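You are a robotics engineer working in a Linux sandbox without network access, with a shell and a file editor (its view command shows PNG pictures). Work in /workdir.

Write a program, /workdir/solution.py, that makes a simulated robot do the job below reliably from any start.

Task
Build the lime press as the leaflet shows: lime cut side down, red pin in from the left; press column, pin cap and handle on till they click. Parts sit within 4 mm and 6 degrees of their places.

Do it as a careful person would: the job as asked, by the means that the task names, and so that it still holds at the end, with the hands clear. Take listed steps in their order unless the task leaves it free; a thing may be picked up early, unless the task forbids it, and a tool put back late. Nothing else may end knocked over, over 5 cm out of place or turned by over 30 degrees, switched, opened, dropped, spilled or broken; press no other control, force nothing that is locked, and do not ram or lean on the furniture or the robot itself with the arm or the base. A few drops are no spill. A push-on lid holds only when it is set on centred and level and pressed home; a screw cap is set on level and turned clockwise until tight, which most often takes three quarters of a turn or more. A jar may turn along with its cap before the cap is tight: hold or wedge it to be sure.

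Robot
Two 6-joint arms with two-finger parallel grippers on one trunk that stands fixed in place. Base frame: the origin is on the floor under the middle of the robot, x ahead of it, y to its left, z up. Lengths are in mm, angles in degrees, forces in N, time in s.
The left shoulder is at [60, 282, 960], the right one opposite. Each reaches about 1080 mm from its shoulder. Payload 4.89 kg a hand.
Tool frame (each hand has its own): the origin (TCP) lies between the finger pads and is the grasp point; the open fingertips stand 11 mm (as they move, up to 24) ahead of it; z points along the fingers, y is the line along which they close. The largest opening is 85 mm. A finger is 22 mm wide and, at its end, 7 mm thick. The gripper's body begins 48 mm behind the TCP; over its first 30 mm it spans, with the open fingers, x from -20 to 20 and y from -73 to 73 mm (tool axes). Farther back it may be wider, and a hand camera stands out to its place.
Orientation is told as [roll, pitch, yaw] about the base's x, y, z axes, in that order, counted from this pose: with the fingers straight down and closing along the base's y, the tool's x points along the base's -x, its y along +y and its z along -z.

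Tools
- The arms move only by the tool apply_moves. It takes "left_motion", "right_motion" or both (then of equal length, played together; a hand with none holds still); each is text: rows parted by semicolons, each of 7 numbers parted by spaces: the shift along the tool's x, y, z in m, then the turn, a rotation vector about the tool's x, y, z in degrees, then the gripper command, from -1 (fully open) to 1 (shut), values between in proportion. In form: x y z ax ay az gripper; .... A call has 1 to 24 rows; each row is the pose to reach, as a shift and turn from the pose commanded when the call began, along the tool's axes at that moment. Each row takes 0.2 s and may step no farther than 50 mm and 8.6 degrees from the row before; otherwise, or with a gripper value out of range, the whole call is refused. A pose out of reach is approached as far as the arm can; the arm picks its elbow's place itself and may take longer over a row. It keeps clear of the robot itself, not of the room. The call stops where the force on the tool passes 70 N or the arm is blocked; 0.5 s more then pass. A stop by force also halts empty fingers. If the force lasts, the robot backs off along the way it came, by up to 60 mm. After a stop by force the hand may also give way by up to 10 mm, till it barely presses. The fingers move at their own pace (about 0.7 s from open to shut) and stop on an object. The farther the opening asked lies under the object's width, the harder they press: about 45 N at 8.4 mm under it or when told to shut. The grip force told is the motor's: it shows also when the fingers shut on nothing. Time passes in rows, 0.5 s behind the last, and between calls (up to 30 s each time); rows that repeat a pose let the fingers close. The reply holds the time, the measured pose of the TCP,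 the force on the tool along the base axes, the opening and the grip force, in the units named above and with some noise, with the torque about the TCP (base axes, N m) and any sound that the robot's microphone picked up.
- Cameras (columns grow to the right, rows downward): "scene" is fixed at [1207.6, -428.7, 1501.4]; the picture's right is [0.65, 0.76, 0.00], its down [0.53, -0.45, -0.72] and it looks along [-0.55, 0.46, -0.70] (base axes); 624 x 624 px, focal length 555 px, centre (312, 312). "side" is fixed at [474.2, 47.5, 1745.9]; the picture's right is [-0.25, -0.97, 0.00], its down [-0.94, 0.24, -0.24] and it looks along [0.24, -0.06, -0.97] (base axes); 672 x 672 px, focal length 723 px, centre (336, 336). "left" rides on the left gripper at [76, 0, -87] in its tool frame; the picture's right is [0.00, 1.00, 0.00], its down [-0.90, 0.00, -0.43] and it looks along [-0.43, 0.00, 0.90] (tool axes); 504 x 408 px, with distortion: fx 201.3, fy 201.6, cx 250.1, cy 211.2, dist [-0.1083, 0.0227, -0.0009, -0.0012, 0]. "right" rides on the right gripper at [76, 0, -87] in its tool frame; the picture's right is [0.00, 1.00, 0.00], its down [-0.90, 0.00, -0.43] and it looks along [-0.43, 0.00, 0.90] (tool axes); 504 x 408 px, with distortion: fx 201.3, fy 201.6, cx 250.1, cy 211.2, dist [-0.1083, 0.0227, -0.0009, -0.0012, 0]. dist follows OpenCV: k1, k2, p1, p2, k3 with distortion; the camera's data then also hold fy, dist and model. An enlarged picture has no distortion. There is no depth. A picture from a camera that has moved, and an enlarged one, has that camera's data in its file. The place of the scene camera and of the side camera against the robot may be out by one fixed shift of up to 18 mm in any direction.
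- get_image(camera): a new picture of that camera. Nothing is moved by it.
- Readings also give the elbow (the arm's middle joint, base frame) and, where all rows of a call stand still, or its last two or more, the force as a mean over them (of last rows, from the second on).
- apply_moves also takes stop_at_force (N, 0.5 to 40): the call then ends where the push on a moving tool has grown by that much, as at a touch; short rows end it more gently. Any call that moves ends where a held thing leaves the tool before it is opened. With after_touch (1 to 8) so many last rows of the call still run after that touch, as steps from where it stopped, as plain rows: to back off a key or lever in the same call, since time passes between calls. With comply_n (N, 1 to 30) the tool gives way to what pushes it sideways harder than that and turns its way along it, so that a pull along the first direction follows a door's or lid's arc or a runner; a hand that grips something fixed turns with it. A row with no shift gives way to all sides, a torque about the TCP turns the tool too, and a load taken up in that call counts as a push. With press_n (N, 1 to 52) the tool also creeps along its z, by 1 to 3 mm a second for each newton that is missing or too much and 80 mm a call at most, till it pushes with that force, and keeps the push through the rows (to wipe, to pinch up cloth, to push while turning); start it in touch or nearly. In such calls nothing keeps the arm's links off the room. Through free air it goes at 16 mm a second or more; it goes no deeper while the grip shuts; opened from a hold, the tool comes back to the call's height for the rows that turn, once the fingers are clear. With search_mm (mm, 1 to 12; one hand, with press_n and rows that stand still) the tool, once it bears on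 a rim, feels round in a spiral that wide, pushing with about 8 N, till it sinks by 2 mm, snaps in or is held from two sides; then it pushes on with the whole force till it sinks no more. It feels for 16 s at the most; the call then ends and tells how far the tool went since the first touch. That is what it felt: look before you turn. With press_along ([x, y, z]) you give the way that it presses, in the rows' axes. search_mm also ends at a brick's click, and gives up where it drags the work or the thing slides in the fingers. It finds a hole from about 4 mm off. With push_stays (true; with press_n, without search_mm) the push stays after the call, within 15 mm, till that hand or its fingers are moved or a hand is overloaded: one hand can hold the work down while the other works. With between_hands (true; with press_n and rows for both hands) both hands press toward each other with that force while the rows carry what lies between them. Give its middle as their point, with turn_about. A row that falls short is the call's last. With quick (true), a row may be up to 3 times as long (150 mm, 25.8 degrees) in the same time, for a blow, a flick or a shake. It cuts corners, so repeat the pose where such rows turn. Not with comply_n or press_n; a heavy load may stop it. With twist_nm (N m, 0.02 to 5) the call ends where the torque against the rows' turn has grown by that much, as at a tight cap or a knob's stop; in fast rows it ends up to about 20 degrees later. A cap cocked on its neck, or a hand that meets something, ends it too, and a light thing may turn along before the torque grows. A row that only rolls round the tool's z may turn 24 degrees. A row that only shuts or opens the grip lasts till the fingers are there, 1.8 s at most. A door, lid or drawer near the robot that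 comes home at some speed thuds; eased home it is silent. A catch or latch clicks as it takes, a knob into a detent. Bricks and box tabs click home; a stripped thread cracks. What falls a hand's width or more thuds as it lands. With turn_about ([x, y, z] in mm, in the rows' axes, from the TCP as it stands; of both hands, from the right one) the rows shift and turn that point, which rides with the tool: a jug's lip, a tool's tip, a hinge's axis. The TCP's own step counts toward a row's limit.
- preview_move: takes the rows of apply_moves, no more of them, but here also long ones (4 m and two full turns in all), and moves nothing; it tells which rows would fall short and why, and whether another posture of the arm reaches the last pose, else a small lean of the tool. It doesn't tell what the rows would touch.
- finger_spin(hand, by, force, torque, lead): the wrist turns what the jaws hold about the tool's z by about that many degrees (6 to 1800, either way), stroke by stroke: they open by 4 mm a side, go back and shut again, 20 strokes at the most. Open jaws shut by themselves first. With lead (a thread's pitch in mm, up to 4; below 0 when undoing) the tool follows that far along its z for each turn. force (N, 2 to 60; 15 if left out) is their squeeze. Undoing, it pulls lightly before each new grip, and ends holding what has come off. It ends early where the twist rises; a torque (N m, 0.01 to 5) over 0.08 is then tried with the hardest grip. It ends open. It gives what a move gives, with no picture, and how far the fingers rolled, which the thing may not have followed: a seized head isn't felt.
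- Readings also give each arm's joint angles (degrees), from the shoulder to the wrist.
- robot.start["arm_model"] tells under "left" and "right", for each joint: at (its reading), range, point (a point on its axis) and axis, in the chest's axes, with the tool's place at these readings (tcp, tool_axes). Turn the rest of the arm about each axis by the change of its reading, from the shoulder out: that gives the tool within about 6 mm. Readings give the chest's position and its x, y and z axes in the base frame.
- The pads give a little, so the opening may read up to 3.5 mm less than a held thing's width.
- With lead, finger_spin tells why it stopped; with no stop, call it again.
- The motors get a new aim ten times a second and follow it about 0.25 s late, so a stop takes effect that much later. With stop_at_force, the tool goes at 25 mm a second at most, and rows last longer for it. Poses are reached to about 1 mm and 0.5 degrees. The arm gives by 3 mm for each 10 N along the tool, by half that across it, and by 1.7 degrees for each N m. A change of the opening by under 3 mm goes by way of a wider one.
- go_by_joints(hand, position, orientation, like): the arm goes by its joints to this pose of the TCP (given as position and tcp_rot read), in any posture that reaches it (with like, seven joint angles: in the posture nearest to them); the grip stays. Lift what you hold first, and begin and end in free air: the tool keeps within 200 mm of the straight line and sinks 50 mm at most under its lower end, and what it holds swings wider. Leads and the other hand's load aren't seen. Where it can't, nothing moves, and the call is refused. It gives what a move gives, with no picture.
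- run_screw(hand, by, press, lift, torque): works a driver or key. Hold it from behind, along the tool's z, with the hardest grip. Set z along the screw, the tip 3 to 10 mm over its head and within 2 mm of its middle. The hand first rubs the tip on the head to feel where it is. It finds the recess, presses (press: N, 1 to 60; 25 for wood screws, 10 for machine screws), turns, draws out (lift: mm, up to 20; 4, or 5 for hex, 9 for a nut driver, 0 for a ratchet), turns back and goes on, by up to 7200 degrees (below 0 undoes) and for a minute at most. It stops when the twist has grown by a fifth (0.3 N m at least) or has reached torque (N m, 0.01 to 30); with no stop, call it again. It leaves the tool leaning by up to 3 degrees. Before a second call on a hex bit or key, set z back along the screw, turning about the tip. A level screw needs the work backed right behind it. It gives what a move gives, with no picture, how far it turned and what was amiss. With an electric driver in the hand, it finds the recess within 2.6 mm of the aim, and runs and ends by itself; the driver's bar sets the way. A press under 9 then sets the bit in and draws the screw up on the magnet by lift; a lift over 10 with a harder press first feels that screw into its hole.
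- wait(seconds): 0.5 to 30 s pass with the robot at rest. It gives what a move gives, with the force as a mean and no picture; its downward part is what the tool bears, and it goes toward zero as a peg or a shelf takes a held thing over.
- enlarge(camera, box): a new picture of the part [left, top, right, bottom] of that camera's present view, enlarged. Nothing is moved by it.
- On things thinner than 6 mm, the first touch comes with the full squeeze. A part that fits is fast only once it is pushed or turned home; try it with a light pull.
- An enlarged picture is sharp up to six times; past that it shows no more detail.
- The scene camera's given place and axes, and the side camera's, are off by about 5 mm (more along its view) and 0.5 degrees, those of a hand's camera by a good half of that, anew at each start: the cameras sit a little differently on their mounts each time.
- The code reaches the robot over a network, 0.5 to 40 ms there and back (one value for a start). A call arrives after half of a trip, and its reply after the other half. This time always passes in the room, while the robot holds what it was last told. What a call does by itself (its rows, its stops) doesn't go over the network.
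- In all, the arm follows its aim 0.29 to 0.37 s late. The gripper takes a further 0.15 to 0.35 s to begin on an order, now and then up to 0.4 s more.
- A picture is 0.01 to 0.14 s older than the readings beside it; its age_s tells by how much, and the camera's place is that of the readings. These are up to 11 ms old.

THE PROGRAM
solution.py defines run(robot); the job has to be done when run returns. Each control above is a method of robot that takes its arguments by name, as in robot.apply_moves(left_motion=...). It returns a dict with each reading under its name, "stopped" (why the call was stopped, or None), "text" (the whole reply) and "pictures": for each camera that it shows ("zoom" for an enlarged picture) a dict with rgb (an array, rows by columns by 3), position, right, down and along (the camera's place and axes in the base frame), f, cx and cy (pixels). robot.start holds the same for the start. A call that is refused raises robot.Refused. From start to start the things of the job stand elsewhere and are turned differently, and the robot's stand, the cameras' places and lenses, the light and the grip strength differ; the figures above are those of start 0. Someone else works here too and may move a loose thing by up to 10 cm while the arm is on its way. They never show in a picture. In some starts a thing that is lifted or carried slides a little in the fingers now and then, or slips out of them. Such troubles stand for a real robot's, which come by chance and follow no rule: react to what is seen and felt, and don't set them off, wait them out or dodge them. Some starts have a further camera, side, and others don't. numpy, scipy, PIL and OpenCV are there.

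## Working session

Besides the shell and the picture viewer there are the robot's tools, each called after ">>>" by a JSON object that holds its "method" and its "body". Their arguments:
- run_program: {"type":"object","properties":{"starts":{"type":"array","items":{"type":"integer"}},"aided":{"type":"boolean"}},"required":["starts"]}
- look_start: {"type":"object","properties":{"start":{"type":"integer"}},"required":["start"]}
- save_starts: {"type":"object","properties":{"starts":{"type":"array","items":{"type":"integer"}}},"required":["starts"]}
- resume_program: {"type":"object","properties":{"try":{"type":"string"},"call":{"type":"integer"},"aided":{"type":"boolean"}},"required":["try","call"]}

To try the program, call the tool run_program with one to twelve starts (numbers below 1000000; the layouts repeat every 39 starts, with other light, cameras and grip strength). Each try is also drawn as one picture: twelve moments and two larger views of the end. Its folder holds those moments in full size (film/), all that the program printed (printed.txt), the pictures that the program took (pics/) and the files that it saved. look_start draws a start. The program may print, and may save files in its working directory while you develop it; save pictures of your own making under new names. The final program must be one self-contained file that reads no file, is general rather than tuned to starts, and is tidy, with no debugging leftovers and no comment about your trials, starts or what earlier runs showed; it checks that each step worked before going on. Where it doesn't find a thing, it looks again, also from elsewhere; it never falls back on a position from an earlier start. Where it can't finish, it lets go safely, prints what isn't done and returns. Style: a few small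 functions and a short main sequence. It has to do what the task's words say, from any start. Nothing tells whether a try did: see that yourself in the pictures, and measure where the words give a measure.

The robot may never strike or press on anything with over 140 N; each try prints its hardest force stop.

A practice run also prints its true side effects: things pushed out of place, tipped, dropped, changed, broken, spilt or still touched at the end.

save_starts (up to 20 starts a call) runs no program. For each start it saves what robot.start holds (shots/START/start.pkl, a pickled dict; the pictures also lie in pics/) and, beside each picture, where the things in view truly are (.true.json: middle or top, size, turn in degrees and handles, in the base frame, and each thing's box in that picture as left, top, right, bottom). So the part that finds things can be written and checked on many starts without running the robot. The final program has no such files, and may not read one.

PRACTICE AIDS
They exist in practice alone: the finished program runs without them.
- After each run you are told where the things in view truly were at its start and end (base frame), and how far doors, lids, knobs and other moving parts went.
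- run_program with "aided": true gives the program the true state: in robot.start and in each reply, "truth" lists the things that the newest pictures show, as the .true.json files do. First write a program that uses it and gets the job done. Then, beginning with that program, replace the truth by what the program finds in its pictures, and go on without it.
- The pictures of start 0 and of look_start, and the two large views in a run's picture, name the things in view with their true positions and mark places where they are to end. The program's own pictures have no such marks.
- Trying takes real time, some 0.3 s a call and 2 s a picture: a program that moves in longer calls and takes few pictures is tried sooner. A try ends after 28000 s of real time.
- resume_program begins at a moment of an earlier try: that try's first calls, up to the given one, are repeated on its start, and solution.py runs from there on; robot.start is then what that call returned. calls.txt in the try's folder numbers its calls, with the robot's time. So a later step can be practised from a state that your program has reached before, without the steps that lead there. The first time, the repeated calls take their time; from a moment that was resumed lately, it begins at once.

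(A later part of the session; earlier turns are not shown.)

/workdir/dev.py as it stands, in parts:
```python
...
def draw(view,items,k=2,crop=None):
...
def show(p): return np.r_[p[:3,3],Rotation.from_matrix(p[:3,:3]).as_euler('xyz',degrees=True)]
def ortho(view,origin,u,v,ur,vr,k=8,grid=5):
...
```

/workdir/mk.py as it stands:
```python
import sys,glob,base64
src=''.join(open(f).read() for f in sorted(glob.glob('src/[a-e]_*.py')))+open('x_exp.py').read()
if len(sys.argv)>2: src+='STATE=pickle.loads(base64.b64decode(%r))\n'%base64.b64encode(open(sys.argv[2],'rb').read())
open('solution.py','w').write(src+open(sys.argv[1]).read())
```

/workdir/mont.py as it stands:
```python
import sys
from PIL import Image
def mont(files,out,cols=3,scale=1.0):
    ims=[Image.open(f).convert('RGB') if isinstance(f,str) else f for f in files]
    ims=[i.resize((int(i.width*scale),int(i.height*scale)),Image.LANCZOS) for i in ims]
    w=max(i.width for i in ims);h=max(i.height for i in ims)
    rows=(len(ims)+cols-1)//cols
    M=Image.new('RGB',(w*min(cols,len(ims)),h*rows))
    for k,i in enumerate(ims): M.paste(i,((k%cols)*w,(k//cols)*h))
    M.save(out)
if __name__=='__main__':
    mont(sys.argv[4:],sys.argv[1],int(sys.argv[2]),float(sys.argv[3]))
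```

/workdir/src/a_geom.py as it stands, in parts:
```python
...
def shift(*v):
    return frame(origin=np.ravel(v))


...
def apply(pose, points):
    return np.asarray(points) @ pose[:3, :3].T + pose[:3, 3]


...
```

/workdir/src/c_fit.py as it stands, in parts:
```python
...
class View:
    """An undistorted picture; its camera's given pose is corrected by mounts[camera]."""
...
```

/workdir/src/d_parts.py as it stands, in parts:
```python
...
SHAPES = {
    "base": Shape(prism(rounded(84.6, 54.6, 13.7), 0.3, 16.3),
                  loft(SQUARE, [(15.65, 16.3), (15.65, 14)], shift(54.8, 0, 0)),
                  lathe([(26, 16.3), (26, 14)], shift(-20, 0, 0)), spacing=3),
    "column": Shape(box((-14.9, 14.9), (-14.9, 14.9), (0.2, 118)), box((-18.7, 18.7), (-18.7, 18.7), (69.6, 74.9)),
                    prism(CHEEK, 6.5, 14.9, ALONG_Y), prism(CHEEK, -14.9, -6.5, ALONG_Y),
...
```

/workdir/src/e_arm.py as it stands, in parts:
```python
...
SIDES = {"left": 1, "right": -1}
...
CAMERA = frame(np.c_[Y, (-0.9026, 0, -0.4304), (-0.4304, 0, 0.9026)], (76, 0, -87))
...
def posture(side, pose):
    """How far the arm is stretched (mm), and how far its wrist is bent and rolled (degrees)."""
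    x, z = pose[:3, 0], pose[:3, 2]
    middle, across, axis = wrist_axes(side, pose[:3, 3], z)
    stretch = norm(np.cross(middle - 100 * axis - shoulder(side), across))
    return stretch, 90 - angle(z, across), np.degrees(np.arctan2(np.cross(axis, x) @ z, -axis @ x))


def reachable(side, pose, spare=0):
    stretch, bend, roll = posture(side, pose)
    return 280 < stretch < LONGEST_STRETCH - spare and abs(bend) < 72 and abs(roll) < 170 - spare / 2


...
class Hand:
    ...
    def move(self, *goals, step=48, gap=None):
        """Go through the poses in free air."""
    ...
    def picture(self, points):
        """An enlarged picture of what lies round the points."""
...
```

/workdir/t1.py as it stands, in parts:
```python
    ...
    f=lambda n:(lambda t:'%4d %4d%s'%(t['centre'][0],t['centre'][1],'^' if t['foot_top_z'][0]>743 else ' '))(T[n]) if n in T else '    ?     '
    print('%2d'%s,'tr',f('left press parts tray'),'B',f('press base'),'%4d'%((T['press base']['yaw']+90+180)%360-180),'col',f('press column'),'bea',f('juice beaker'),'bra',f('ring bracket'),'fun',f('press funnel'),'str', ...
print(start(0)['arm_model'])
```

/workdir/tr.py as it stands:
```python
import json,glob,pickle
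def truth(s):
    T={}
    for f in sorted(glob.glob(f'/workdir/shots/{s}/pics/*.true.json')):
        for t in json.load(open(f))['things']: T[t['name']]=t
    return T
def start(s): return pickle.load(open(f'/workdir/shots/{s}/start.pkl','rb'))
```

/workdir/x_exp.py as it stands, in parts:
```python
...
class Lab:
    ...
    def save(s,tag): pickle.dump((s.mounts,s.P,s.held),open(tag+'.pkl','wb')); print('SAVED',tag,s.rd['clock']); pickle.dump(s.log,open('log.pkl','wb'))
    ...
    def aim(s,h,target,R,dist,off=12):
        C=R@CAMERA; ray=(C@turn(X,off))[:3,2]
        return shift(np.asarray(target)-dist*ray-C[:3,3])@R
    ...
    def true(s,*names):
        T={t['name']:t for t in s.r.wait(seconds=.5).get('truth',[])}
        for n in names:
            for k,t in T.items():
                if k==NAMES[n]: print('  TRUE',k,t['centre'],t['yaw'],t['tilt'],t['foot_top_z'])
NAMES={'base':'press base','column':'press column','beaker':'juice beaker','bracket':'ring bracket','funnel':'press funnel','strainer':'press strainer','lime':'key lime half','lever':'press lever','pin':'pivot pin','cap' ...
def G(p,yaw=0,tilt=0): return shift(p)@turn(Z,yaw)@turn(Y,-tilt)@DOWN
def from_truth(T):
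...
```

View /workdir/runs/025_start38/film.png

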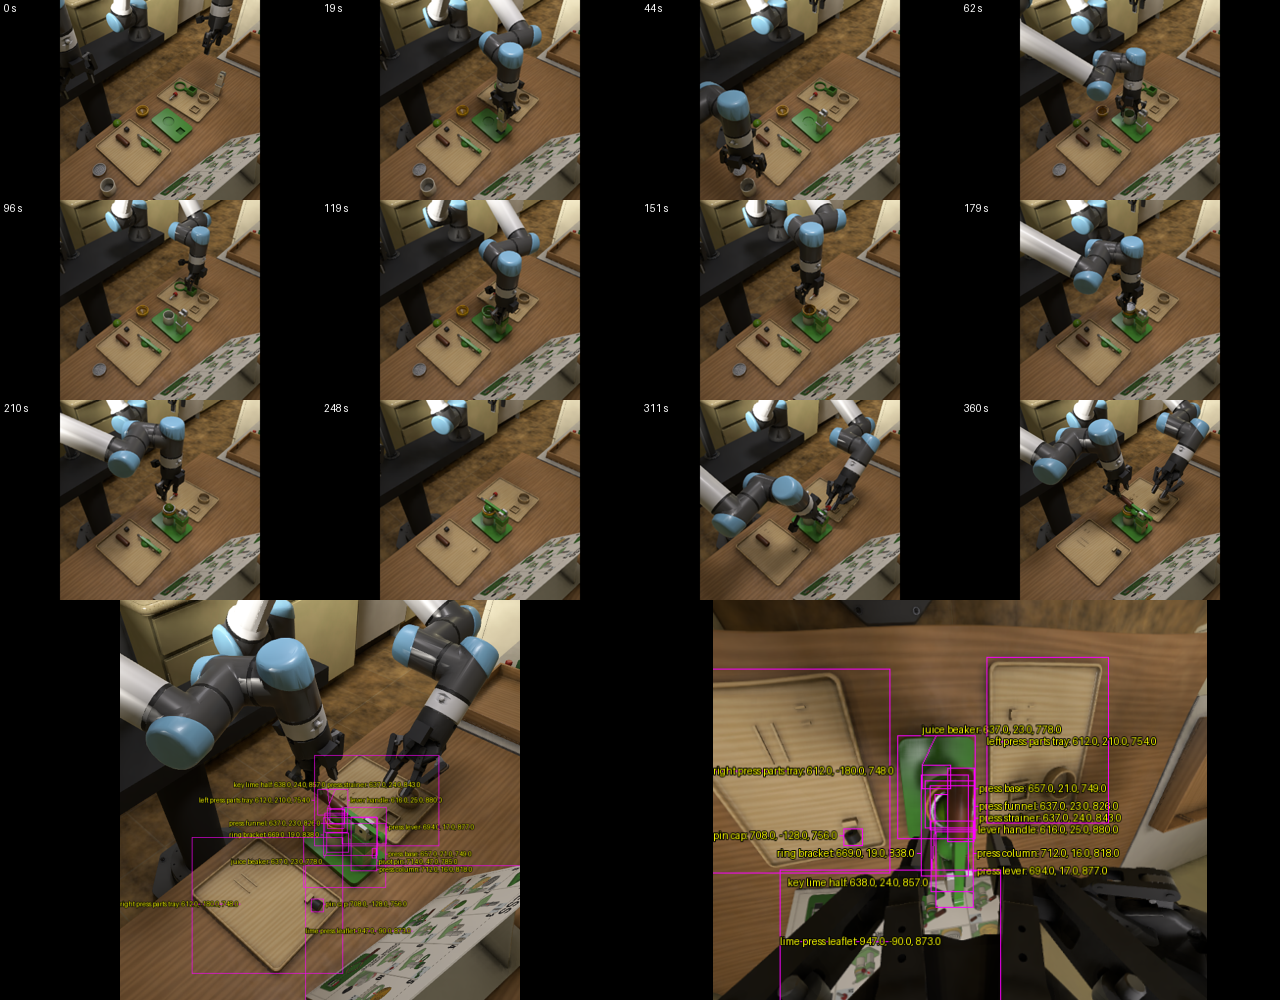

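```bash
cd /workdir && cat > t5.py <<'E'
from dev import *
import sys
log=pickle.load(open(sys.argv[1]+'/log.pkl','rb')); mounts=pickle.load(open(sys.argv[1]+'/last.pkl','rb'))[0]
ims=[]
for i,(side,names,P,p,pose,gap) in enumerate(log):
    if i>=int(sys.argv[2]) and i<int(sys.argv[3]):
        print(i,side,names,show(pose)); f='v/tmp%d.png'%i; v=View(side,p,mounts); draw(v,[(SHAPES[names[0]],P[names[0]])],k=1).save(f); ims.append(f)
os.system('python3 mont.py v/m.png 4 0.75 '+' '.join(ims[:20]))
E
python3 - <<'E'
import pickle
log=pickle.load(open('/workdir/runs/025_start38/log.pkl','rb')); print([(i,l[1][0]) for i,l in enumerate(log)][-22:])
E
python3 t5.py runs/025_start38 30 99
```

```text
[(25, 'lime'), (26, 'lime'), (27, 'strainer'), (28, 'lime'), (29, 'lever'), (30, 'lever'), (31, 'lever'), (32, 'column'), (33, 'lever'), (34, 'lever'), (35, 'pin'), (36, 'pin'), (37, 'pin'), (38, 'column'), (39, 'cap'), (40, 'cap'), (41, 'cap'), (42, 'column'), (43, 'handle'), (44, 'handle'), (45, 'handle'), (46, 'lever')]
30 right ['lever'] [ 664.7 -123.8  831.6 -179.6    0.  -179.9]
31 right ['lever'] [ 694.5  -52.8  943.  -179.8   -0.2  174.5]
32 right ['column'] [ 694.5  -52.8  943.  -179.8   -0.2  174.5]
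33 right ['lever'] [ 670.    19.7  907.  -179.7   -1.2  175.1]
34 right ['lever'] [ 670.7   19.4  967.6 -179.7   -1.2  175.1]
35 left ['pin'] [ 550.7  234.7  844.5 -179.8   28.1   90.1]
36 left ['pin'] [553.3 199.6 822.9 179.6  28.1  90. ]
37 left ['pin'] [ 722.4  110.3  892.7 -179.9   28.2   85.2]
38 left ['column'] [ 722.4  110.3  892.7 -179.9   28.2   85.2]
39 right ['cap'] [ 525.1 -187.4  843.5  179.9   28.2  -88.1]
40 right ['cap'] [ 523.5 -151.5  822.4  180.    28.2  -89.5]
41 right ['cap'] [706.6 -55.2 894.7 179.8  28.1 -94.3]
42 right ['column'] [706.6 -55.2 894.7 179.8  28.1 -94.3]
43 right ['handle'] [ 551.8 -185.   856.1 -179.9    0.3  179.8]
44 right ['handle'] [ 550.8 -183.8  825.4  179.8    0.3 -179.8]
45 right ['handle'] [536.5  24.  898.2 165.4   1.5 175.1]
46 right ['lever'] [536.5  24.  898.2 165.4   1.5 175.1]
```

View /workdir/v/m.png

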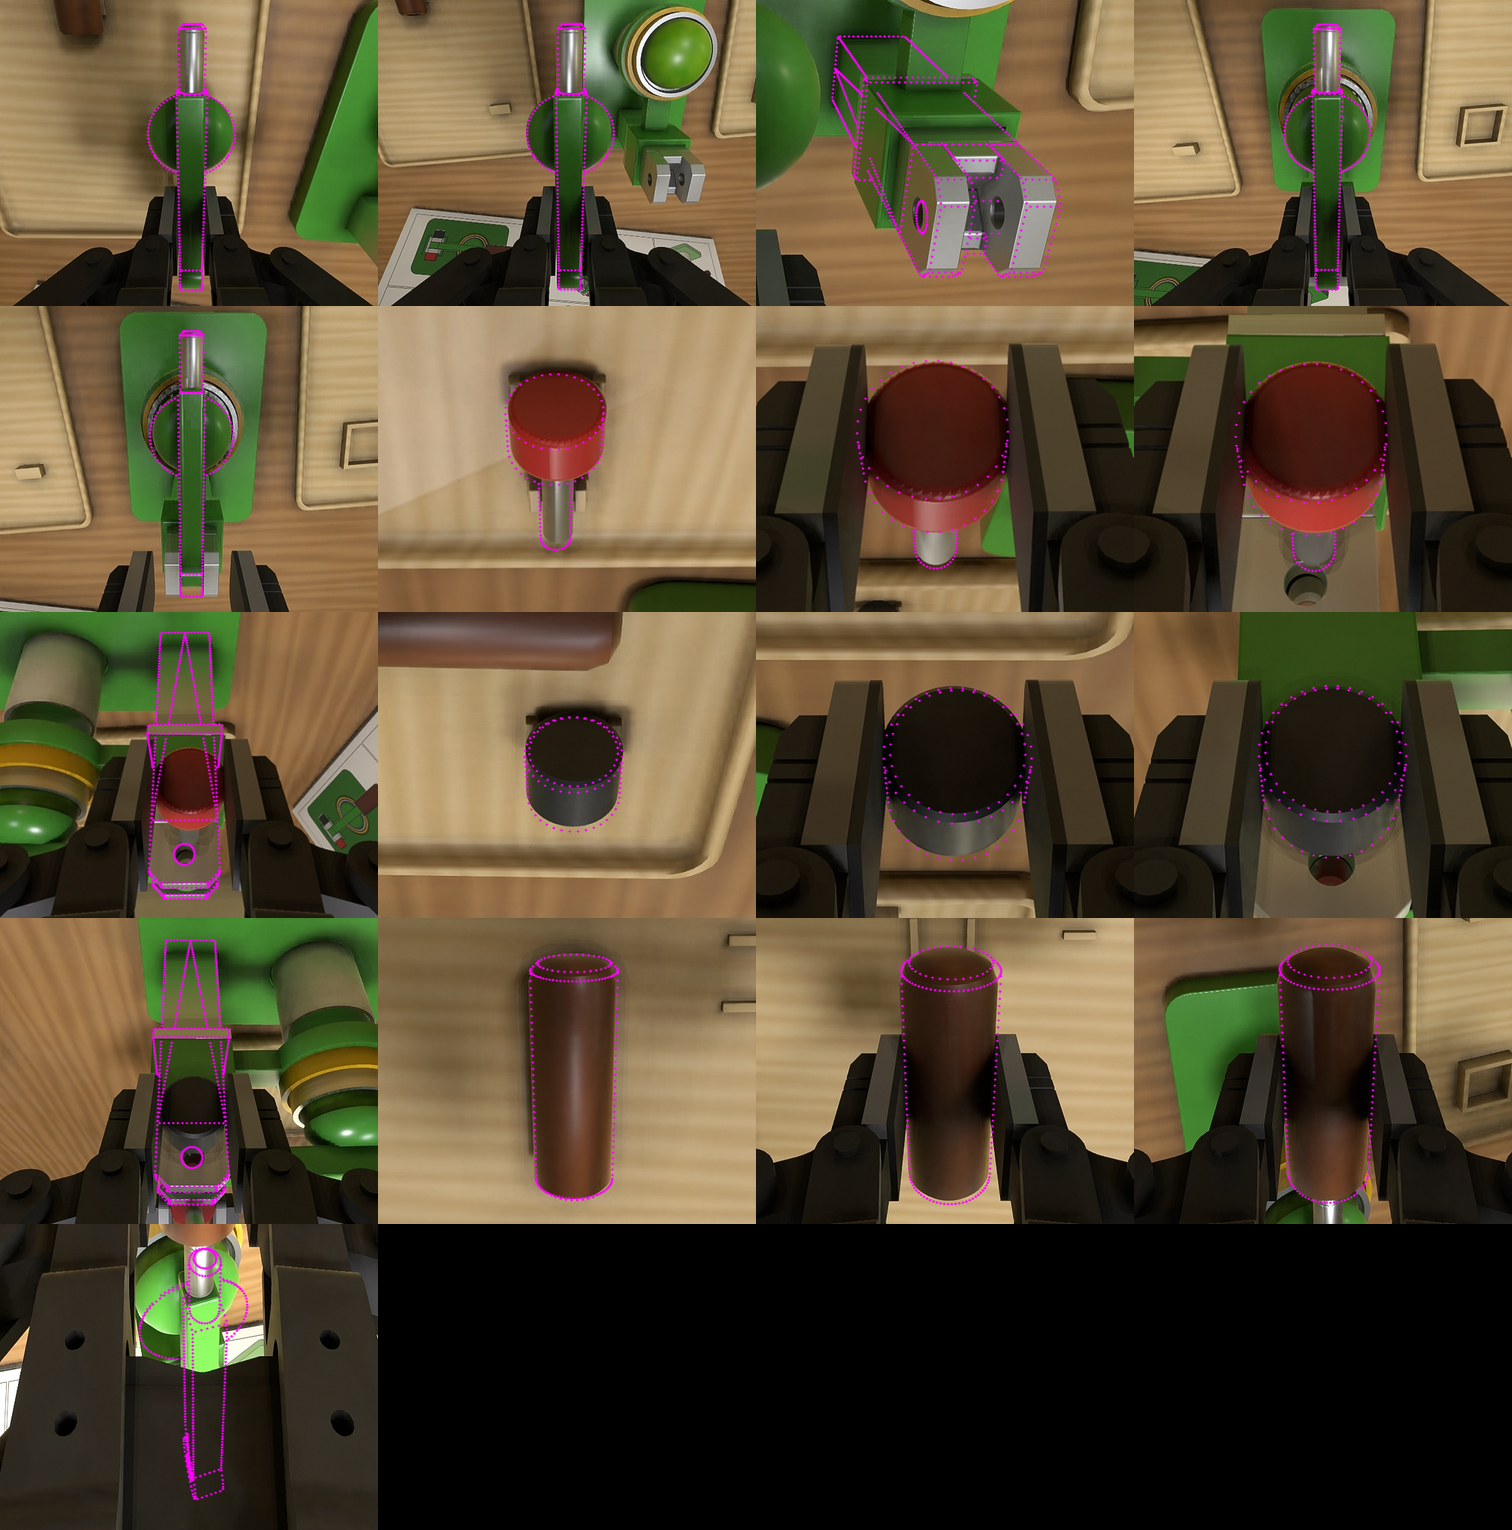

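```bash
cd /workdir && python3 - <<'E'
from dev import *
ims=[]
for s in (30,21):
    log=pickle.load(open(f'runs/008_start{s}/log.pkl','rb'))
    print(type(log),len(log))
    for i,l in enumerate(log[:8]):
        p=[x for x in l if isinstance(x,dict) and 'rgb' in x][0]
        print(i,l[0],p['position'],p['along'],p['f'],p['rgb'].shape)
        if i in(2,3,4,5): f=f'v/tmp{s}_{i}.png'; Image.fromarray(p['rgb']).save(f); ims.append(f)
os.system('python3 mont.py v/m.png 4 0.9 '+' '.join(ims))
E
```

```text
<class 'list'> 22
0 survey [ 538.8  201.2 1161.3] [ 0.43 -0.   -0.9 ] 291.6 (408, 504, 3)
1 survey [ 660.1  203.7 1158.3] [ 0.55 -0.   -0.83] 291.6 (408, 504, 3)
2 survey [ 741.   195.7 1160.6] [ 0.69 -0.   -0.73] 291.6 (408, 504, 3)
3 base [ 561.7  -19.9 1007.1] [ 0.   -0.43 -0.9 ] 483.3 (408, 504, 3)
4 base [ 498.2  -81.3 1009.1] [ 0.43 -0.   -0.9 ] 488.1 (408, 504, 3)
5 base [ 512.1  -80.9 1001.9] [ 0.43 -0.01 -0.9 ] 456.7 (408, 504, 3)
6 base [ 471.4  -81.  1105.7] [ 0.43  0.   -0.9 ] 691.1 (408, 504, 3)
7 base [369.9 -79.8 961.2] [ 0.82 -0.   -0.57] 525.6 (408, 504, 3)
<class 'list'> 20
0 survey [ 540.1  201.1 1159.4] [ 0.43  0.   -0.9 ] 291.6 (408, 504, 3)
1 survey [ 658.7  200.4 1160.2] [ 0.55  0.   -0.84] 291.6 (408, 504, 3)
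2 survey [ 736.9  198.  1164.1] [ 0.69  0.   -0.72] 291.6 (408, 504, 3)
3 base [ 754.1   86.4 1004.7] [-0.   -0.43 -0.9 ] 477.4 (408, 504, 3)
4 base [ 690.    23.9 1009.2] [ 0.43  0.   -0.9 ] 488.1 (408, 504, 3)
5 base [ 705.2   25.1 1002. ] [ 0.43  0.   -0.9 ] 456.3 (408, 504, 3)
6 base [ 666.9   23.5 1108.5] [ 0.43 -0.   -0.9 ] 691.8 (408, 504, 3)
7 base [562.4  25.5 959.6] [ 0.82  0.   -0.57] 523.1 (408, 504, 3)
```

View /workdir/v/m.png

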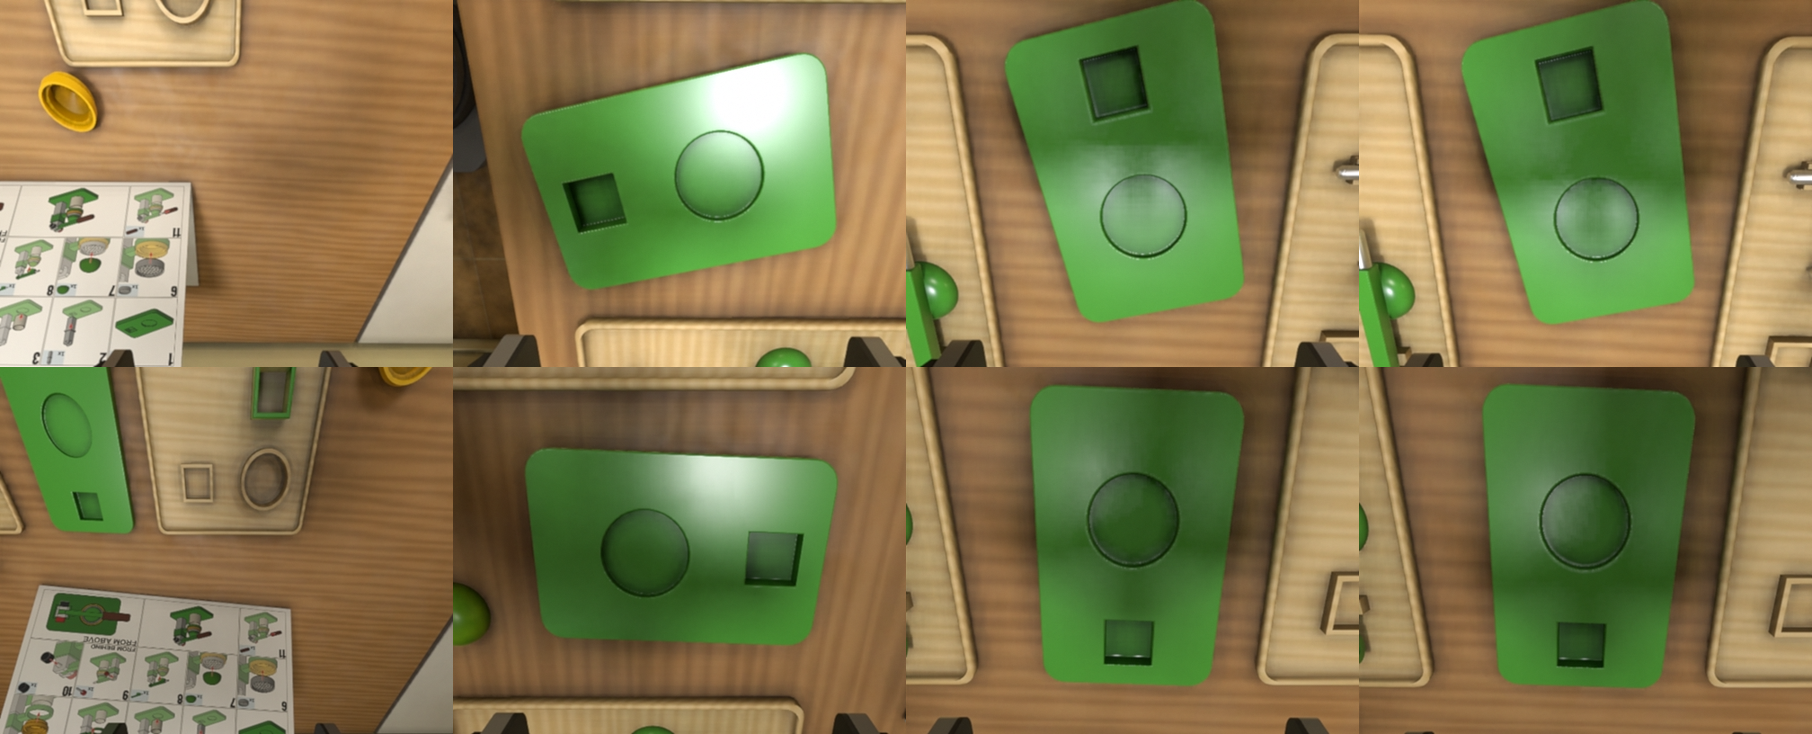

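```bash
cd /workdir && python3 - <<'E'
from dev import *
from tr import *
for s in range(39):
    T=truth(s); l=T.get('lime press leaflet'); f=T.get('press funnel'); t=T.get('left press parts tray'); c=T.get('press column')
    print(s,l and (l['centre'],l['size'],l['yaw'],l['tilt']),'| fun',f and (f['tilt'],f['foot_top_z']),f and t and np.subtract(f['centre'],t['centre'])[:2],'col',c and (c['tilt'],c['foot_top_z']),[ (k,v['tilt'],v['foot_top_z']) for k,v in T.items() if k in('juice beaker','ring bracket','press strainer','key lime half') and (v['tilt']>0 or v['foot_top_z'][0] not in(740,745))])
log=pickle.load(open('runs/008_start21/log.pkl','rb'))
p=[x for x in log[1] if isinstance(x,dict) and 'rgb' in x][0]
v=View('left',p,{'left':np.zeros(6)})
ims=[ortho(v,(712,210,z),-Y,X,(-110,110),(-40,140),k=3,grid=10) for z in (745,756,768)]
for i,m in enumerate(ims): m.save(f'v/tmp{i}.png')
os.system('python3 mont.py v/m.png 3 1 v/tmp0.png v/tmp1.png v/tmp2.png')
E
```

```text
0 None | fun (0, [740.0, 772.0]) [190.   1.] col (0, [740.0, 885.0]) []
1 None | fun (0, [746.0, 778.0]) [68. 42.] col (0, [740.0, 885.0]) []
2 None | fun (0, [746.0, 778.0]) [68. 42.] col (0, [740.0, 885.0]) []
3 None | fun (0, [740.0, 772.0]) None col (0, [740.0, 885.0]) []
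4 None | fun (7, [741.0, 782.0]) [ 41. -74.] col (0, [740.0, 885.0]) []
5 None | fun (0, [740.0, 772.0]) [ 64. 155.] col (0, [740.0, 885.0]) []
6 None | fun (5, [743.0, 782.0]) [ 77. -78.] col (0, [740.0, 885.0]) []
7 ([999.0, 21.0, 873.0], [420.0, 193.0, 265.0], -97.0, 0) | fun (0, [740.0, 772.0]) [-52. 172.] col (0, [740.0, 885.0]) []
8 None | fun (33, [721.0, 792.0]) [156.  24.] col (0, [740.0, 885.0]) []
9 None | fun (1, [746.0, 780.0]) [112. -22.] col (0, [740.0, 885.0]) []
10 None | fun (33, [723.0, 791.0]) [ 21. 133.] col (0, [745.0, 890.0]) []
11 None | fun (0, [740.0, 772.0]) [ -6. 156.] col (0, [740.0, 885.0]) []
12 None | fun (33, [723.0, 791.0]) [162. -64.] col (0, [740.0, 885.0]) []
13 None | fun (0, [740.0, 772.0]) [158.  71.] col (0, [740.0, 885.0]) []
14 ([1033.0, 125.0, 873.0], [420.0, 193.0, 265.0], -87.0, 0) | fun (33, [728.0, 796.0]) [ 26. -43.] col (0, [740.0, 885.0]) []
15 None | fun (0, [740.0, 772.0]) [-112. -182.] col (0, [740.0, 885.0]) []
16 None | fun (0, [740.0, 772.0]) [112. 154.] col (0, [740.0, 885.0]) []
17 None | fun (33, [723.0, 791.0]) [159. -58.] col (0, [740.0, 885.0]) []
18 None | fun (3, [738.0, 775.0]) [125. 124.] col (0, [740.0, 885.0]) []
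19 None | fun (33, [723.0, 791.0]) [161.  73.] col (0, [740.0, 885.0]) []
20 None | fun (0, [746.0, 778.0]) [68. 42.] col (0, [740.0, 885.0]) []
21 None | fun (0, [740.0, 772.0]) [-39. 168.] col (0, [740.0, 885.0]) []
22 None | fun (0, [740.0, 772.0]) [-82. 135.] col (0, [740.0, 885.0]) []
23 None | fun (33, [721.0, 792.0]) [122. 130.] col (0, [745.0, 890.0]) []
24 None | fun (33, [728.0, 786.0]) [153.  -9.] col (0, [740.0, 885.0]) []
25 None | fun (0, [740.0, 772.0]) [ 67. 141.] col (0, [745.0, 890.0]) []
26 None | fun (0, [740.0, 772.0]) [ 38. 144.] col (0, [740.0, 885.0]) []
27 None | fun (0, [740.0, 772.0]) [ -61. -147.] col (0, [745.0, 890.0]) []
28 None | fun (0, [740.0, 772.0]) [ 159. -167.] col (0, [745.0, 890.0]) []
29 None | fun (2, [745.0, 779.0]) [107.  78.] col (0, [740.0, 885.0]) []
30 None | fun (33, [721.0, 792.0]) [ 157. -101.] col (0, [745.0, 890.0]) []
31 None | fun (33, [728.0, 786.0]) [162.  32.] col (0, [740.0, 885.0]) []
32 ([936.0, 54.0, 873.0], [420.0, 193.0, 265.0], -89.0, 0) | fun (16, [731.0, 783.0]) [148.  58.] col (0, [740.0, 885.0]) []
33 None | fun (33, [721.0, 792.0]) None col (0, [745.0, 890.0]) []
34 None | fun (0, [740.0, 772.0]) [-113. -196.] col (0, [740.0, 885.0]) []
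35 None | fun (2, [739.0, 774.0]) [ 29. 125.] col (0, [740.0, 885.0]) []
36 None | fun (33, [728.0, 786.0]) [159.  98.] col (0, [740.0, 885.0]) []
37 None | fun (33, [721.0, 792.0]) [159.  63.] col (0, [740.0, 885.0]) []
38 None | fun (0, [740.0, 772.0]) [-105. -226.] col (0, [740.0, 885.0]) []
```

View /workdir/v/m.png

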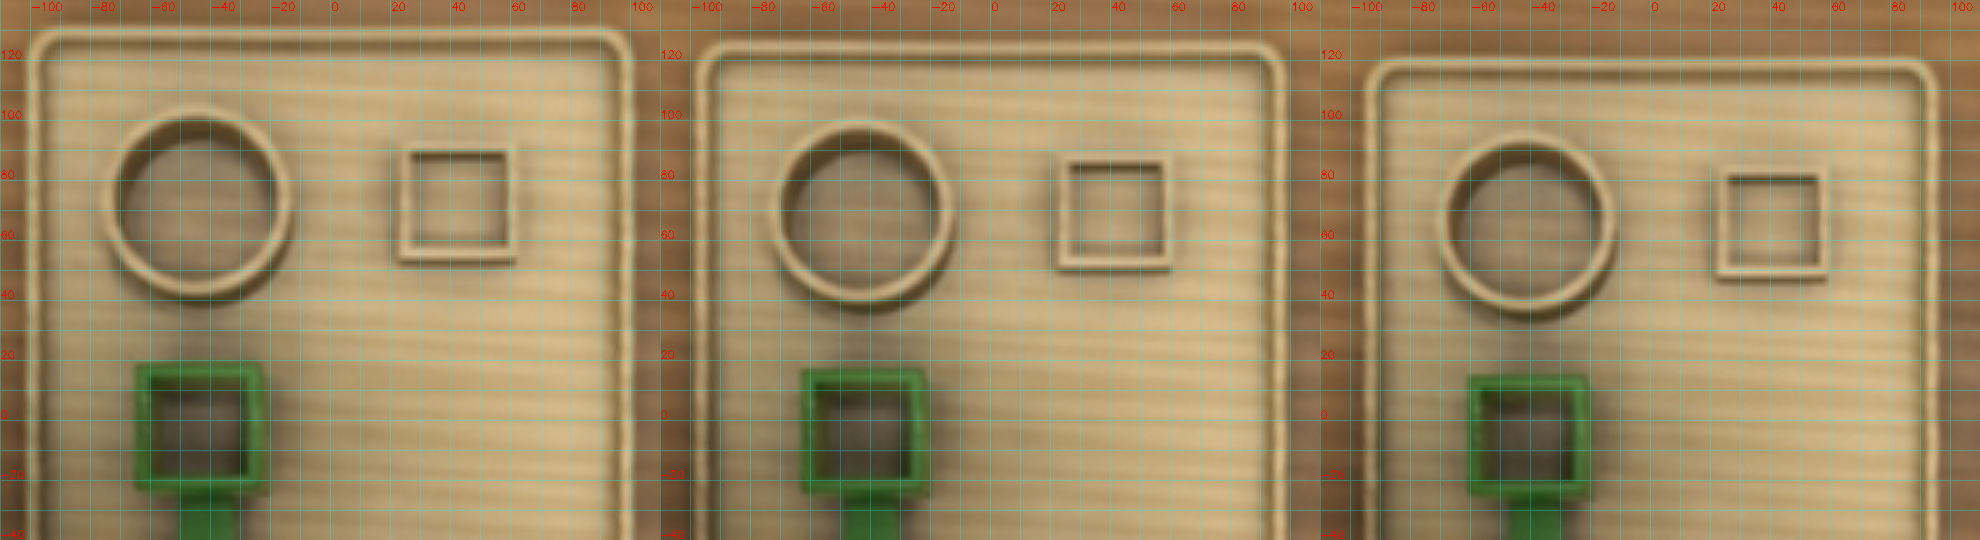

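```bash
cd /workdir && cat > e7.py <<'E'
def run(robot):
    s=Lab(robot); T={t['name']:t for t in robot.start['truth']}; log=[]
    def snap(h,tag,p):
        log.append((h.side,tag,{k:(v if k!='rgb' else cv2.imencode('.png',v)[1]) for k,v in p.items()},h.pose)); T.update({t['name']:t for t in h.last.get('truth',[])})
    def zoom(h,box): h.last=robot.enlarge(camera=h.side,box=box); return h.last['pictures']['zoom']
    for x,tilt in ((560,0),(770,8)):
        for h in (s.L,s.R):
            R=G((0,0,0),0,tilt); h.move(shift(np.array((x,190*SIDES[h.side],1150))-(R@CAMERA)[:3,3])@R)
        for h in (s.L,s.R):
            for box in ([0,0,309,250],[195,0,504,250]): snap(h,'survey',zoom(h,box))
    s.P=from_truth(T); B=s.P['base']
    if CALIB:
        s.L.move(G((360,285,1100))); s.R.move(G((360,-285,1100)))
        for h in (s.L,s.R):
            sg=SIDES[h.side]; c=np.array([min(B[0,3]-30,740),B[1,3]+70*sg,750])
            for yaw,tilt in ((0,25),(-90*sg,20),(0,-15),(90*sg,20),(135*sg,0)):
                g=s.aim(h,c,G((0,0,0),yaw,tilt),300)
                g=shift(0,0,max(0,945-g[2,3]))@g
                if not reachable(h.side,g,10): print('unreachable',h.side,yaw,tilt,posture(h.side,g)); continue
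                try: h.move(g)
                except Trouble as e: print(e,h.side,yaw,tilt,posture(h.side,g)); continue
                snap(h,'wide',h.picture(c+np.array([(a,b,0) for a in(-130,130) for b in (-130,130)])))
                for n in ['base',{'left':'bracket','right':'lever'}[h.side],{'left':'pin','right':'handle'}[h.side]]:
                    snap(h,n,h.picture(apply(s.P[n],SHAPES[n].points)))
            h.move(G((360,285*sg,1100)))
    pickle.dump((log,T),open('survey.pkl','wb'))
E
(echo "CALIB=True"; cat e7.py) > e8.py; python3 mk.py e8.py
```

```text
(no output)
```

>>> {"method": "run_program", "body": {"starts": [42,66,69,50,53,59], "aided": true}}

```text
start 42: the program ran to its end; ended at 54 s after 62 calls; force stops 0; side effects: none; picture: runs/026_start42/film.png
truly, at the start (base frame, mm): press base middle [874.0, -32.0, 749.0], turned 75.0 degrees; juice beaker middle [1051.0, -295.0, 766.0], turned 129.0 degrees; ring bracket middle [814.0, 200.0, 762.0], turned -90.0 degrees; press funnel middle [1027.0, 51.0, 756.0], turned 102.0 degrees; press strainer middle [795.0, -399.0, 748.0], turned -95.0 degrees; key lime half middle [1034.0, -190.0, 751.0], turned 46.0 degrees; press lever middle [901.0, -175.0, 759.0], turned -90.0 degrees; pivot pin middle [802.0, 111.0, 756.0], turned 90.0 degrees; press column middle [738.0, 14.0, 812.0], turned -169.0 degrees; pin cap middle [774.0, -185.0, 756.0], turned 92.0 degrees; lever handle middle [802.0, -235.0, 757.0], turned -90.0 degrees; right press parts tray middle [862.0, -230.0, 748.0], turned -90.0 degrees; left press parts tray middle [862.0, 160.0, 754.0], turned -90.0 degrees
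truly, at the end (base frame, mm): press base middle [874.0, -32.0, 749.0], turned 75.0 degrees; juice beaker middle [1051.0, -295.0, 766.0], turned 129.0 degrees; ring bracket middle [814.0, 200.0, 762.0], turned -90.0 degrees; press funnel middle [1027.0, 51.0, 756.0], turned 102.0 degrees; press strainer middle [795.0, -399.0, 748.0], turned -95.0 degrees; key lime half middle [1034.0, -190.0, 751.0], turned 46.0 degrees; press lever middle [901.0, -175.0, 759.0], turned -90.0 degrees; pivot pin middle [802.0, 111.0, 756.0], turned 90.0 degrees; press column middle [738.0, 14.0, 812.0], turned -169.0 degrees; pin cap middle [774.0, -185.0, 756.0], turned 92.0 degrees; lever handle middle [802.0, -235.0, 757.0], turned -90.0 degrees
unreachable left 0 -15 (np.float64(818.1924860150784), np.float64(-4.286275933771776), np.float64(16.24321565427362))

start 66: the program ran to its end; ended at 57 s after 66 calls; force stops 0; side effects: none; picture: runs/026_start66/film.png
truly, at the start (base frame, mm): press base middle [963.0, -28.0, 749.0], turned -77.0 degrees; juice beaker middle [896.0, -379.0, 766.0], turned -1.0 degrees; ring bracket middle [814.0, 200.0, 762.0], turned -90.0 degrees; press funnel middle [801.0, 13.0, 756.0], turned 131.0 degrees; press strainer middle [741.0, -94.0, 748.0], turned 163.0 degrees; key lime half middle [932.0, -267.0, 756.0], turned 169.0 degrees; press lever middle [901.0, -175.0, 759.0], turned -90.0 degrees; pivot pin middle [802.0, 111.0, 756.0], turned 90.0 degrees; press column middle [884.0, 92.0, 817.0], turned 121.0 degrees; pin cap middle [774.0, -185.0, 756.0], turned 95.0 degrees; lever handle middle [802.0, -235.0, 757.0], turned -90.0 degrees; left press parts tray middle [862.0, 160.0, 754.0], turned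 -90.0 degrees; right press parts tray middle [862.0, -230.0, 748.0], turned -90.0 degrees
truly, at the end (base frame, mm): press base middle [963.0, -28.0, 749.0], turned -77.0 degrees; juice beaker middle [896.0, -379.0, 766.0], turned -1.0 degrees; ring bracket middle [814.0, 200.0, 762.0], turned -90.0 degrees; press funnel middle [801.0, 13.0, 756.0], turned 131.0 degrees; press strainer middle [741.0, -94.0, 748.0], turned 163.0 degrees; key lime half middle [932.0, -267.0, 756.0], turned 169.0 degrees; press lever middle [901.0, -175.0, 759.0], turned -90.0 degrees; pivot pin middle [802.0, 111.0, 756.0], turned 90.0 degrees; press column middle [884.0, 92.0, 817.0], turned 121.0 degrees; pin cap middle [774.0, -185.0, 756.0], turned 95.0 degrees; lever handle middle [802.0, -235.0, 757.0], turned -90.0 degrees
unreachable left 0 -15 (np.float64(816.5549326838022), np.float64(-4.224006549037341), np.float64(15.99997075633644))

start 69: the program ran to its end; ended at 55 s after 68 calls; force stops 0; side effects: none; picture: runs/026_start69/film.png
truly, at the start (base frame, mm): press base middle [559.0, -82.0, 749.0], turned 102.0 degrees; juice beaker middle [605.0, -464.0, 766.0], turned 20.0 degrees; ring bracket middle [608.0, 280.0, 757.0], turned 119.0 degrees; press funnel middle [769.0, 9.0, 757.0], turned -55.0 degrees; press strainer middle [785.0, -287.0, 748.0], turned 116.0 degrees; key lime half middle [643.0, -318.0, 756.0], turned -177.0 degrees; press lever middle [651.0, -225.0, 759.0], turned -90.0 degrees; pivot pin middle [552.0, 61.0, 756.0], turned 90.0 degrees; press column middle [615.0, 83.0, 817.0], turned 129.0 degrees; pin cap middle [524.0, -235.0, 756.0], turned 93.0 degrees; lever handle middle [552.0, -285.0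, 757.0], turned -90.0 degrees; right press parts tray middle [612.0, -280.0, 748.0], turned -90.0 degrees; left press parts tray middle [612.0, 110.0, 754.0], turned -90.0 degrees
truly, at the end (base frame, mm): press base middle [559.0, -82.0, 749.0], turned 102.0 degrees; juice beaker middle [605.0, -464.0, 766.0], turned 20.0 degrees; ring bracket middle [608.0, 280.0, 757.0], turned 119.0 degrees; press funnel middle [769.0, 9.0, 757.0], turned -55.0 degrees; press strainer middle [785.0, -287.0, 748.0], turned 116.0 degrees; key lime half middle [643.0, -318.0, 756.0], turned -177.0 degrees; press lever middle [651.0, -225.0, 759.0], turned -90.0 degrees; pivot pin middle [552.0, 61.0, 756.0], turned 90.0 degrees; press column middle [615.0, 83.0, 817.0], turned 129.0 degrees; pin cap middle [524.0, -235.0, 756.0], turned 93.0 degrees; lever handle middle [552.0, -285.0, 757.0], turned -90.0 degrees; right press parts tray middle [612.0, -280.0, 748.0], turned -90.0 degrees
unreachable left 135 0 (np.float64(568.7966783377598), np.float64(0.0), np.float64(165.3502170532144))

start 50: the program ran to its end; ended at 56 s after 69 calls; force stops 0; side effects: none; picture: runs/026_start50/film.png
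truly, at the start (base frame, mm): press base middle [743.0, -34.0, 749.0], turned 111.0 degrees; juice beaker middle [862.0, -276.0, 771.0], turned -178.0 degrees; ring bracket middle [764.0, 200.0, 762.0], turned -90.0 degrees; press funnel middle [806.0, 316.0, 756.0], turned -113.0 degrees; press strainer middle [900.0, -404.0, 748.0], turned -60.0 degrees; key lime half middle [798.0, -412.0, 751.0], turned 30.0 degrees; press lever middle [881.0, -184.0, 759.0], turned -102.0 degrees; pivot pin middle [752.0, 111.0, 756.0], turned 90.0 degrees; press column middle [972.0, 144.0, 812.0], turned 140.0 degrees; pin cap middle [755.0, -168.0, 756.0], turned 82.0 degrees; lever handle middle [772.0, -222.0, 757.0], turned -102.0 degrees; left press parts tray middle [812.0, 160.0, 754.0], turned -90.0 degrees; right press parts tray middle [832.0, -230.0, 748.0], turned -102.0 degrees
truly, at the end (base frame, mm): press base middle [743.0, -34.0, 749.0], turned 111.0 degrees; juice beaker middle [862.0, -276.0, 771.0], turned -178.0 degrees; ring bracket middle [764.0, 200.0, 762.0], turned -90.0 degrees; press funnel middle [806.0, 316.0, 756.0], turned -113.0 degrees; press strainer middle [900.0, -404.0, 748.0], turned -60.0 degrees; key lime half middle [798.0, -412.0, 751.0], turned 30.0 degrees; press lever middle [881.0, -184.0, 759.0], turned -102.0 degrees; pivot pin middle [752.0, 111.0, 756.0], turned 90.0 degrees; press column middle [972.0, 144.0, 812.0], turned 140.0 degrees; pin cap middle [755.0, -168.0, 756.0], turned 82.0 degrees; lever handle middle [772.0, -222.0, 757.0], turned -102.0 degrees

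start 53: the program ran to its end; ended at 60 s after 74 calls; force stops 0; side effects: none; picture: runs/026_start53/film.png
truly, at the start (base frame, mm): press base middle [725.0, 14.0, 749.0], turned -96.0 degrees; juice beaker middle [705.0, -356.0, 766.0], turned 150.0 degrees; ring bracket middle [661.0, 349.0, 757.0], turned 109.0 degrees; press funnel middle [738.0, 167.0, 762.0], turned 154.0 degrees; press strainer middle [744.0, -202.0, 753.0], turned 6.0 degrees; key lime half middle [793.0, -356.0, 751.0], turned 13.0 degrees; press lever middle [751.0, -125.0, 759.0], turned -90.0 degrees; pivot pin middle [652.0, 161.0, 756.0], turned 90.0 degrees; press column middle [879.0, 45.0, 812.0], turned -74.0 degrees; pin cap middle [624.0, -135.0, 756.0], turned 94.0 degrees; lever handle middle [652.0, -185.0, 757.0], turned -90.0 degrees; right press parts tray middle [712.0, -180.0, 748.0], turned -90.0 degrees; left press parts tray middle [712.0, 210.0, 754.0], turned -90.0 degrees
truly, at the end (base frame, mm): press base middle [725.0, 14.0, 749.0], turned -96.0 degrees; juice beaker middle [705.0, -356.0, 766.0], turned 150.0 degrees; ring bracket middle [661.0, 349.0, 757.0], turned 109.0 degrees; press funnel middle [738.0, 167.0, 762.0], turned 154.0 degrees; press strainer middle [744.0, -202.0, 753.0], turned 6.0 degrees; key lime half middle [793.0, -356.0, 751.0], turned 13.0 degrees; press lever middle [751.0, -125.0, 759.0], turned -90.0 degrees; pivot pin middle [652.0, 161.0, 756.0], turned 90.0 degrees; press column middle [879.0, 45.0, 812.0], turned -74.0 degrees; pin cap middle [624.0, -135.0, 756.0], turned 94.0 degrees; lever handle middle [652.0, -185.0, 757.0], turned -90.0 degrees

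start 59: the program ran to its end; ended at 50 s after 57 calls; force stops 0; side effects: none; picture: runs/026_start59/film.png
truly, at the start (base frame, mm): press base middle [769.0, -71.0, 749.0], turned -86.0 degrees; juice beaker middle [818.0, -411.0, 766.0], turned 95.0 degrees; ring bracket middle [664.0, 150.0, 762.0], turned -90.0 degrees; press funnel middle [780.0, 152.0, 762.0], turned -90.0 degrees; press strainer middle [633.0, -75.0, 748.0], turned 17.0 degrees; key lime half middle [678.0, -478.0, 751.0], turned -122.0 degrees; press lever middle [751.0, -225.0, 759.0], turned -90.0 degrees; pivot pin middle [652.0, 61.0, 756.0], turned 90.0 degrees; press column middle [778.0, 286.0, 812.0], turned 176.0 degrees; pin cap middle [624.0, -235.0, 756.0], turned 92.0 degrees; lever handle middle [652.0, -285.0, 757.0], turned -90.0 degrees; left press parts tray middle [712.0, 110.0, 754.0], turned -90.0 degrees; right press parts tray middle [712.0, -280.0, 748.0], turned -90.0 degrees
truly, at the end (base frame, mm): press base middle [769.0, -71.0, 749.0], turned -86.0 degrees; juice beaker middle [818.0, -411.0, 766.0], turned 95.0 degrees; ring bracket middle [664.0, 150.0, 762.0], turned -90.0 degrees; press funnel middle [780.0, 152.0, 762.0], turned -90.0 degrees; press strainer middle [633.0, -75.0, 748.0], turned 17.0 degrees; key lime half middle [678.0, -478.0, 751.0], turned -122.0 degrees; press lever middle [751.0, -225.0, 759.0], turned -90.0 degrees; pivot pin middle [652.0, 61.0, 756.0], turned 90.0 degrees; press column middle [778.0, 286.0, 812.0], turned 176.0 degrees; pin cap middle [624.0, -235.0, 756.0], turned 92.0 degrees; lever handle middle [652.0, -285.0, 757.0], turned -90.0 degrees
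unreachable left 0 -15 (np.float64(834.038700419386), np.float64(-4.883592561698848), np.float64(18.59478634451118))
unreachable left 90 20 (np.float64(810.4257869159452), np.float64(17.01163092781583), np.float64(122.7966742248206))
```

```bash
cd /workdir && cat >> dev.py <<'E'
def survey(path):
    log,T=pickle.load(open(path+'/survey.pkl','rb'))
    return [(side,tag,{**p,'rgb':cv2.imdecode(p['rgb'],1)},pose) for side,tag,p,pose in log],T
E
python3 - <<'E'
from dev import *
ims=[]
for s in (42,69):
    log,T=survey(f'runs/026_start{s}')
    for i,l in enumerate(log[:8]):
        f=f'v/tmp{s}_{i}.png'; Image.fromarray(l[2]['rgb']).save(f); ims.append(f)
        if s==42: print(l[2]['f'],l[2]['cx'],l[2]['cy'])
os.system('python3 mont.py v/m.png 4 0.9 '+' '.join(ims))
E
```

```text
288.4 408.4 342.5
286.1 87.1 341.8
288.4 408.4 342.5
286.1 87.1 341.8
288.4 408.4 342.5
286.1 87.1 341.8
288.4 408.4 342.5
286.1 87.1 341.8
```

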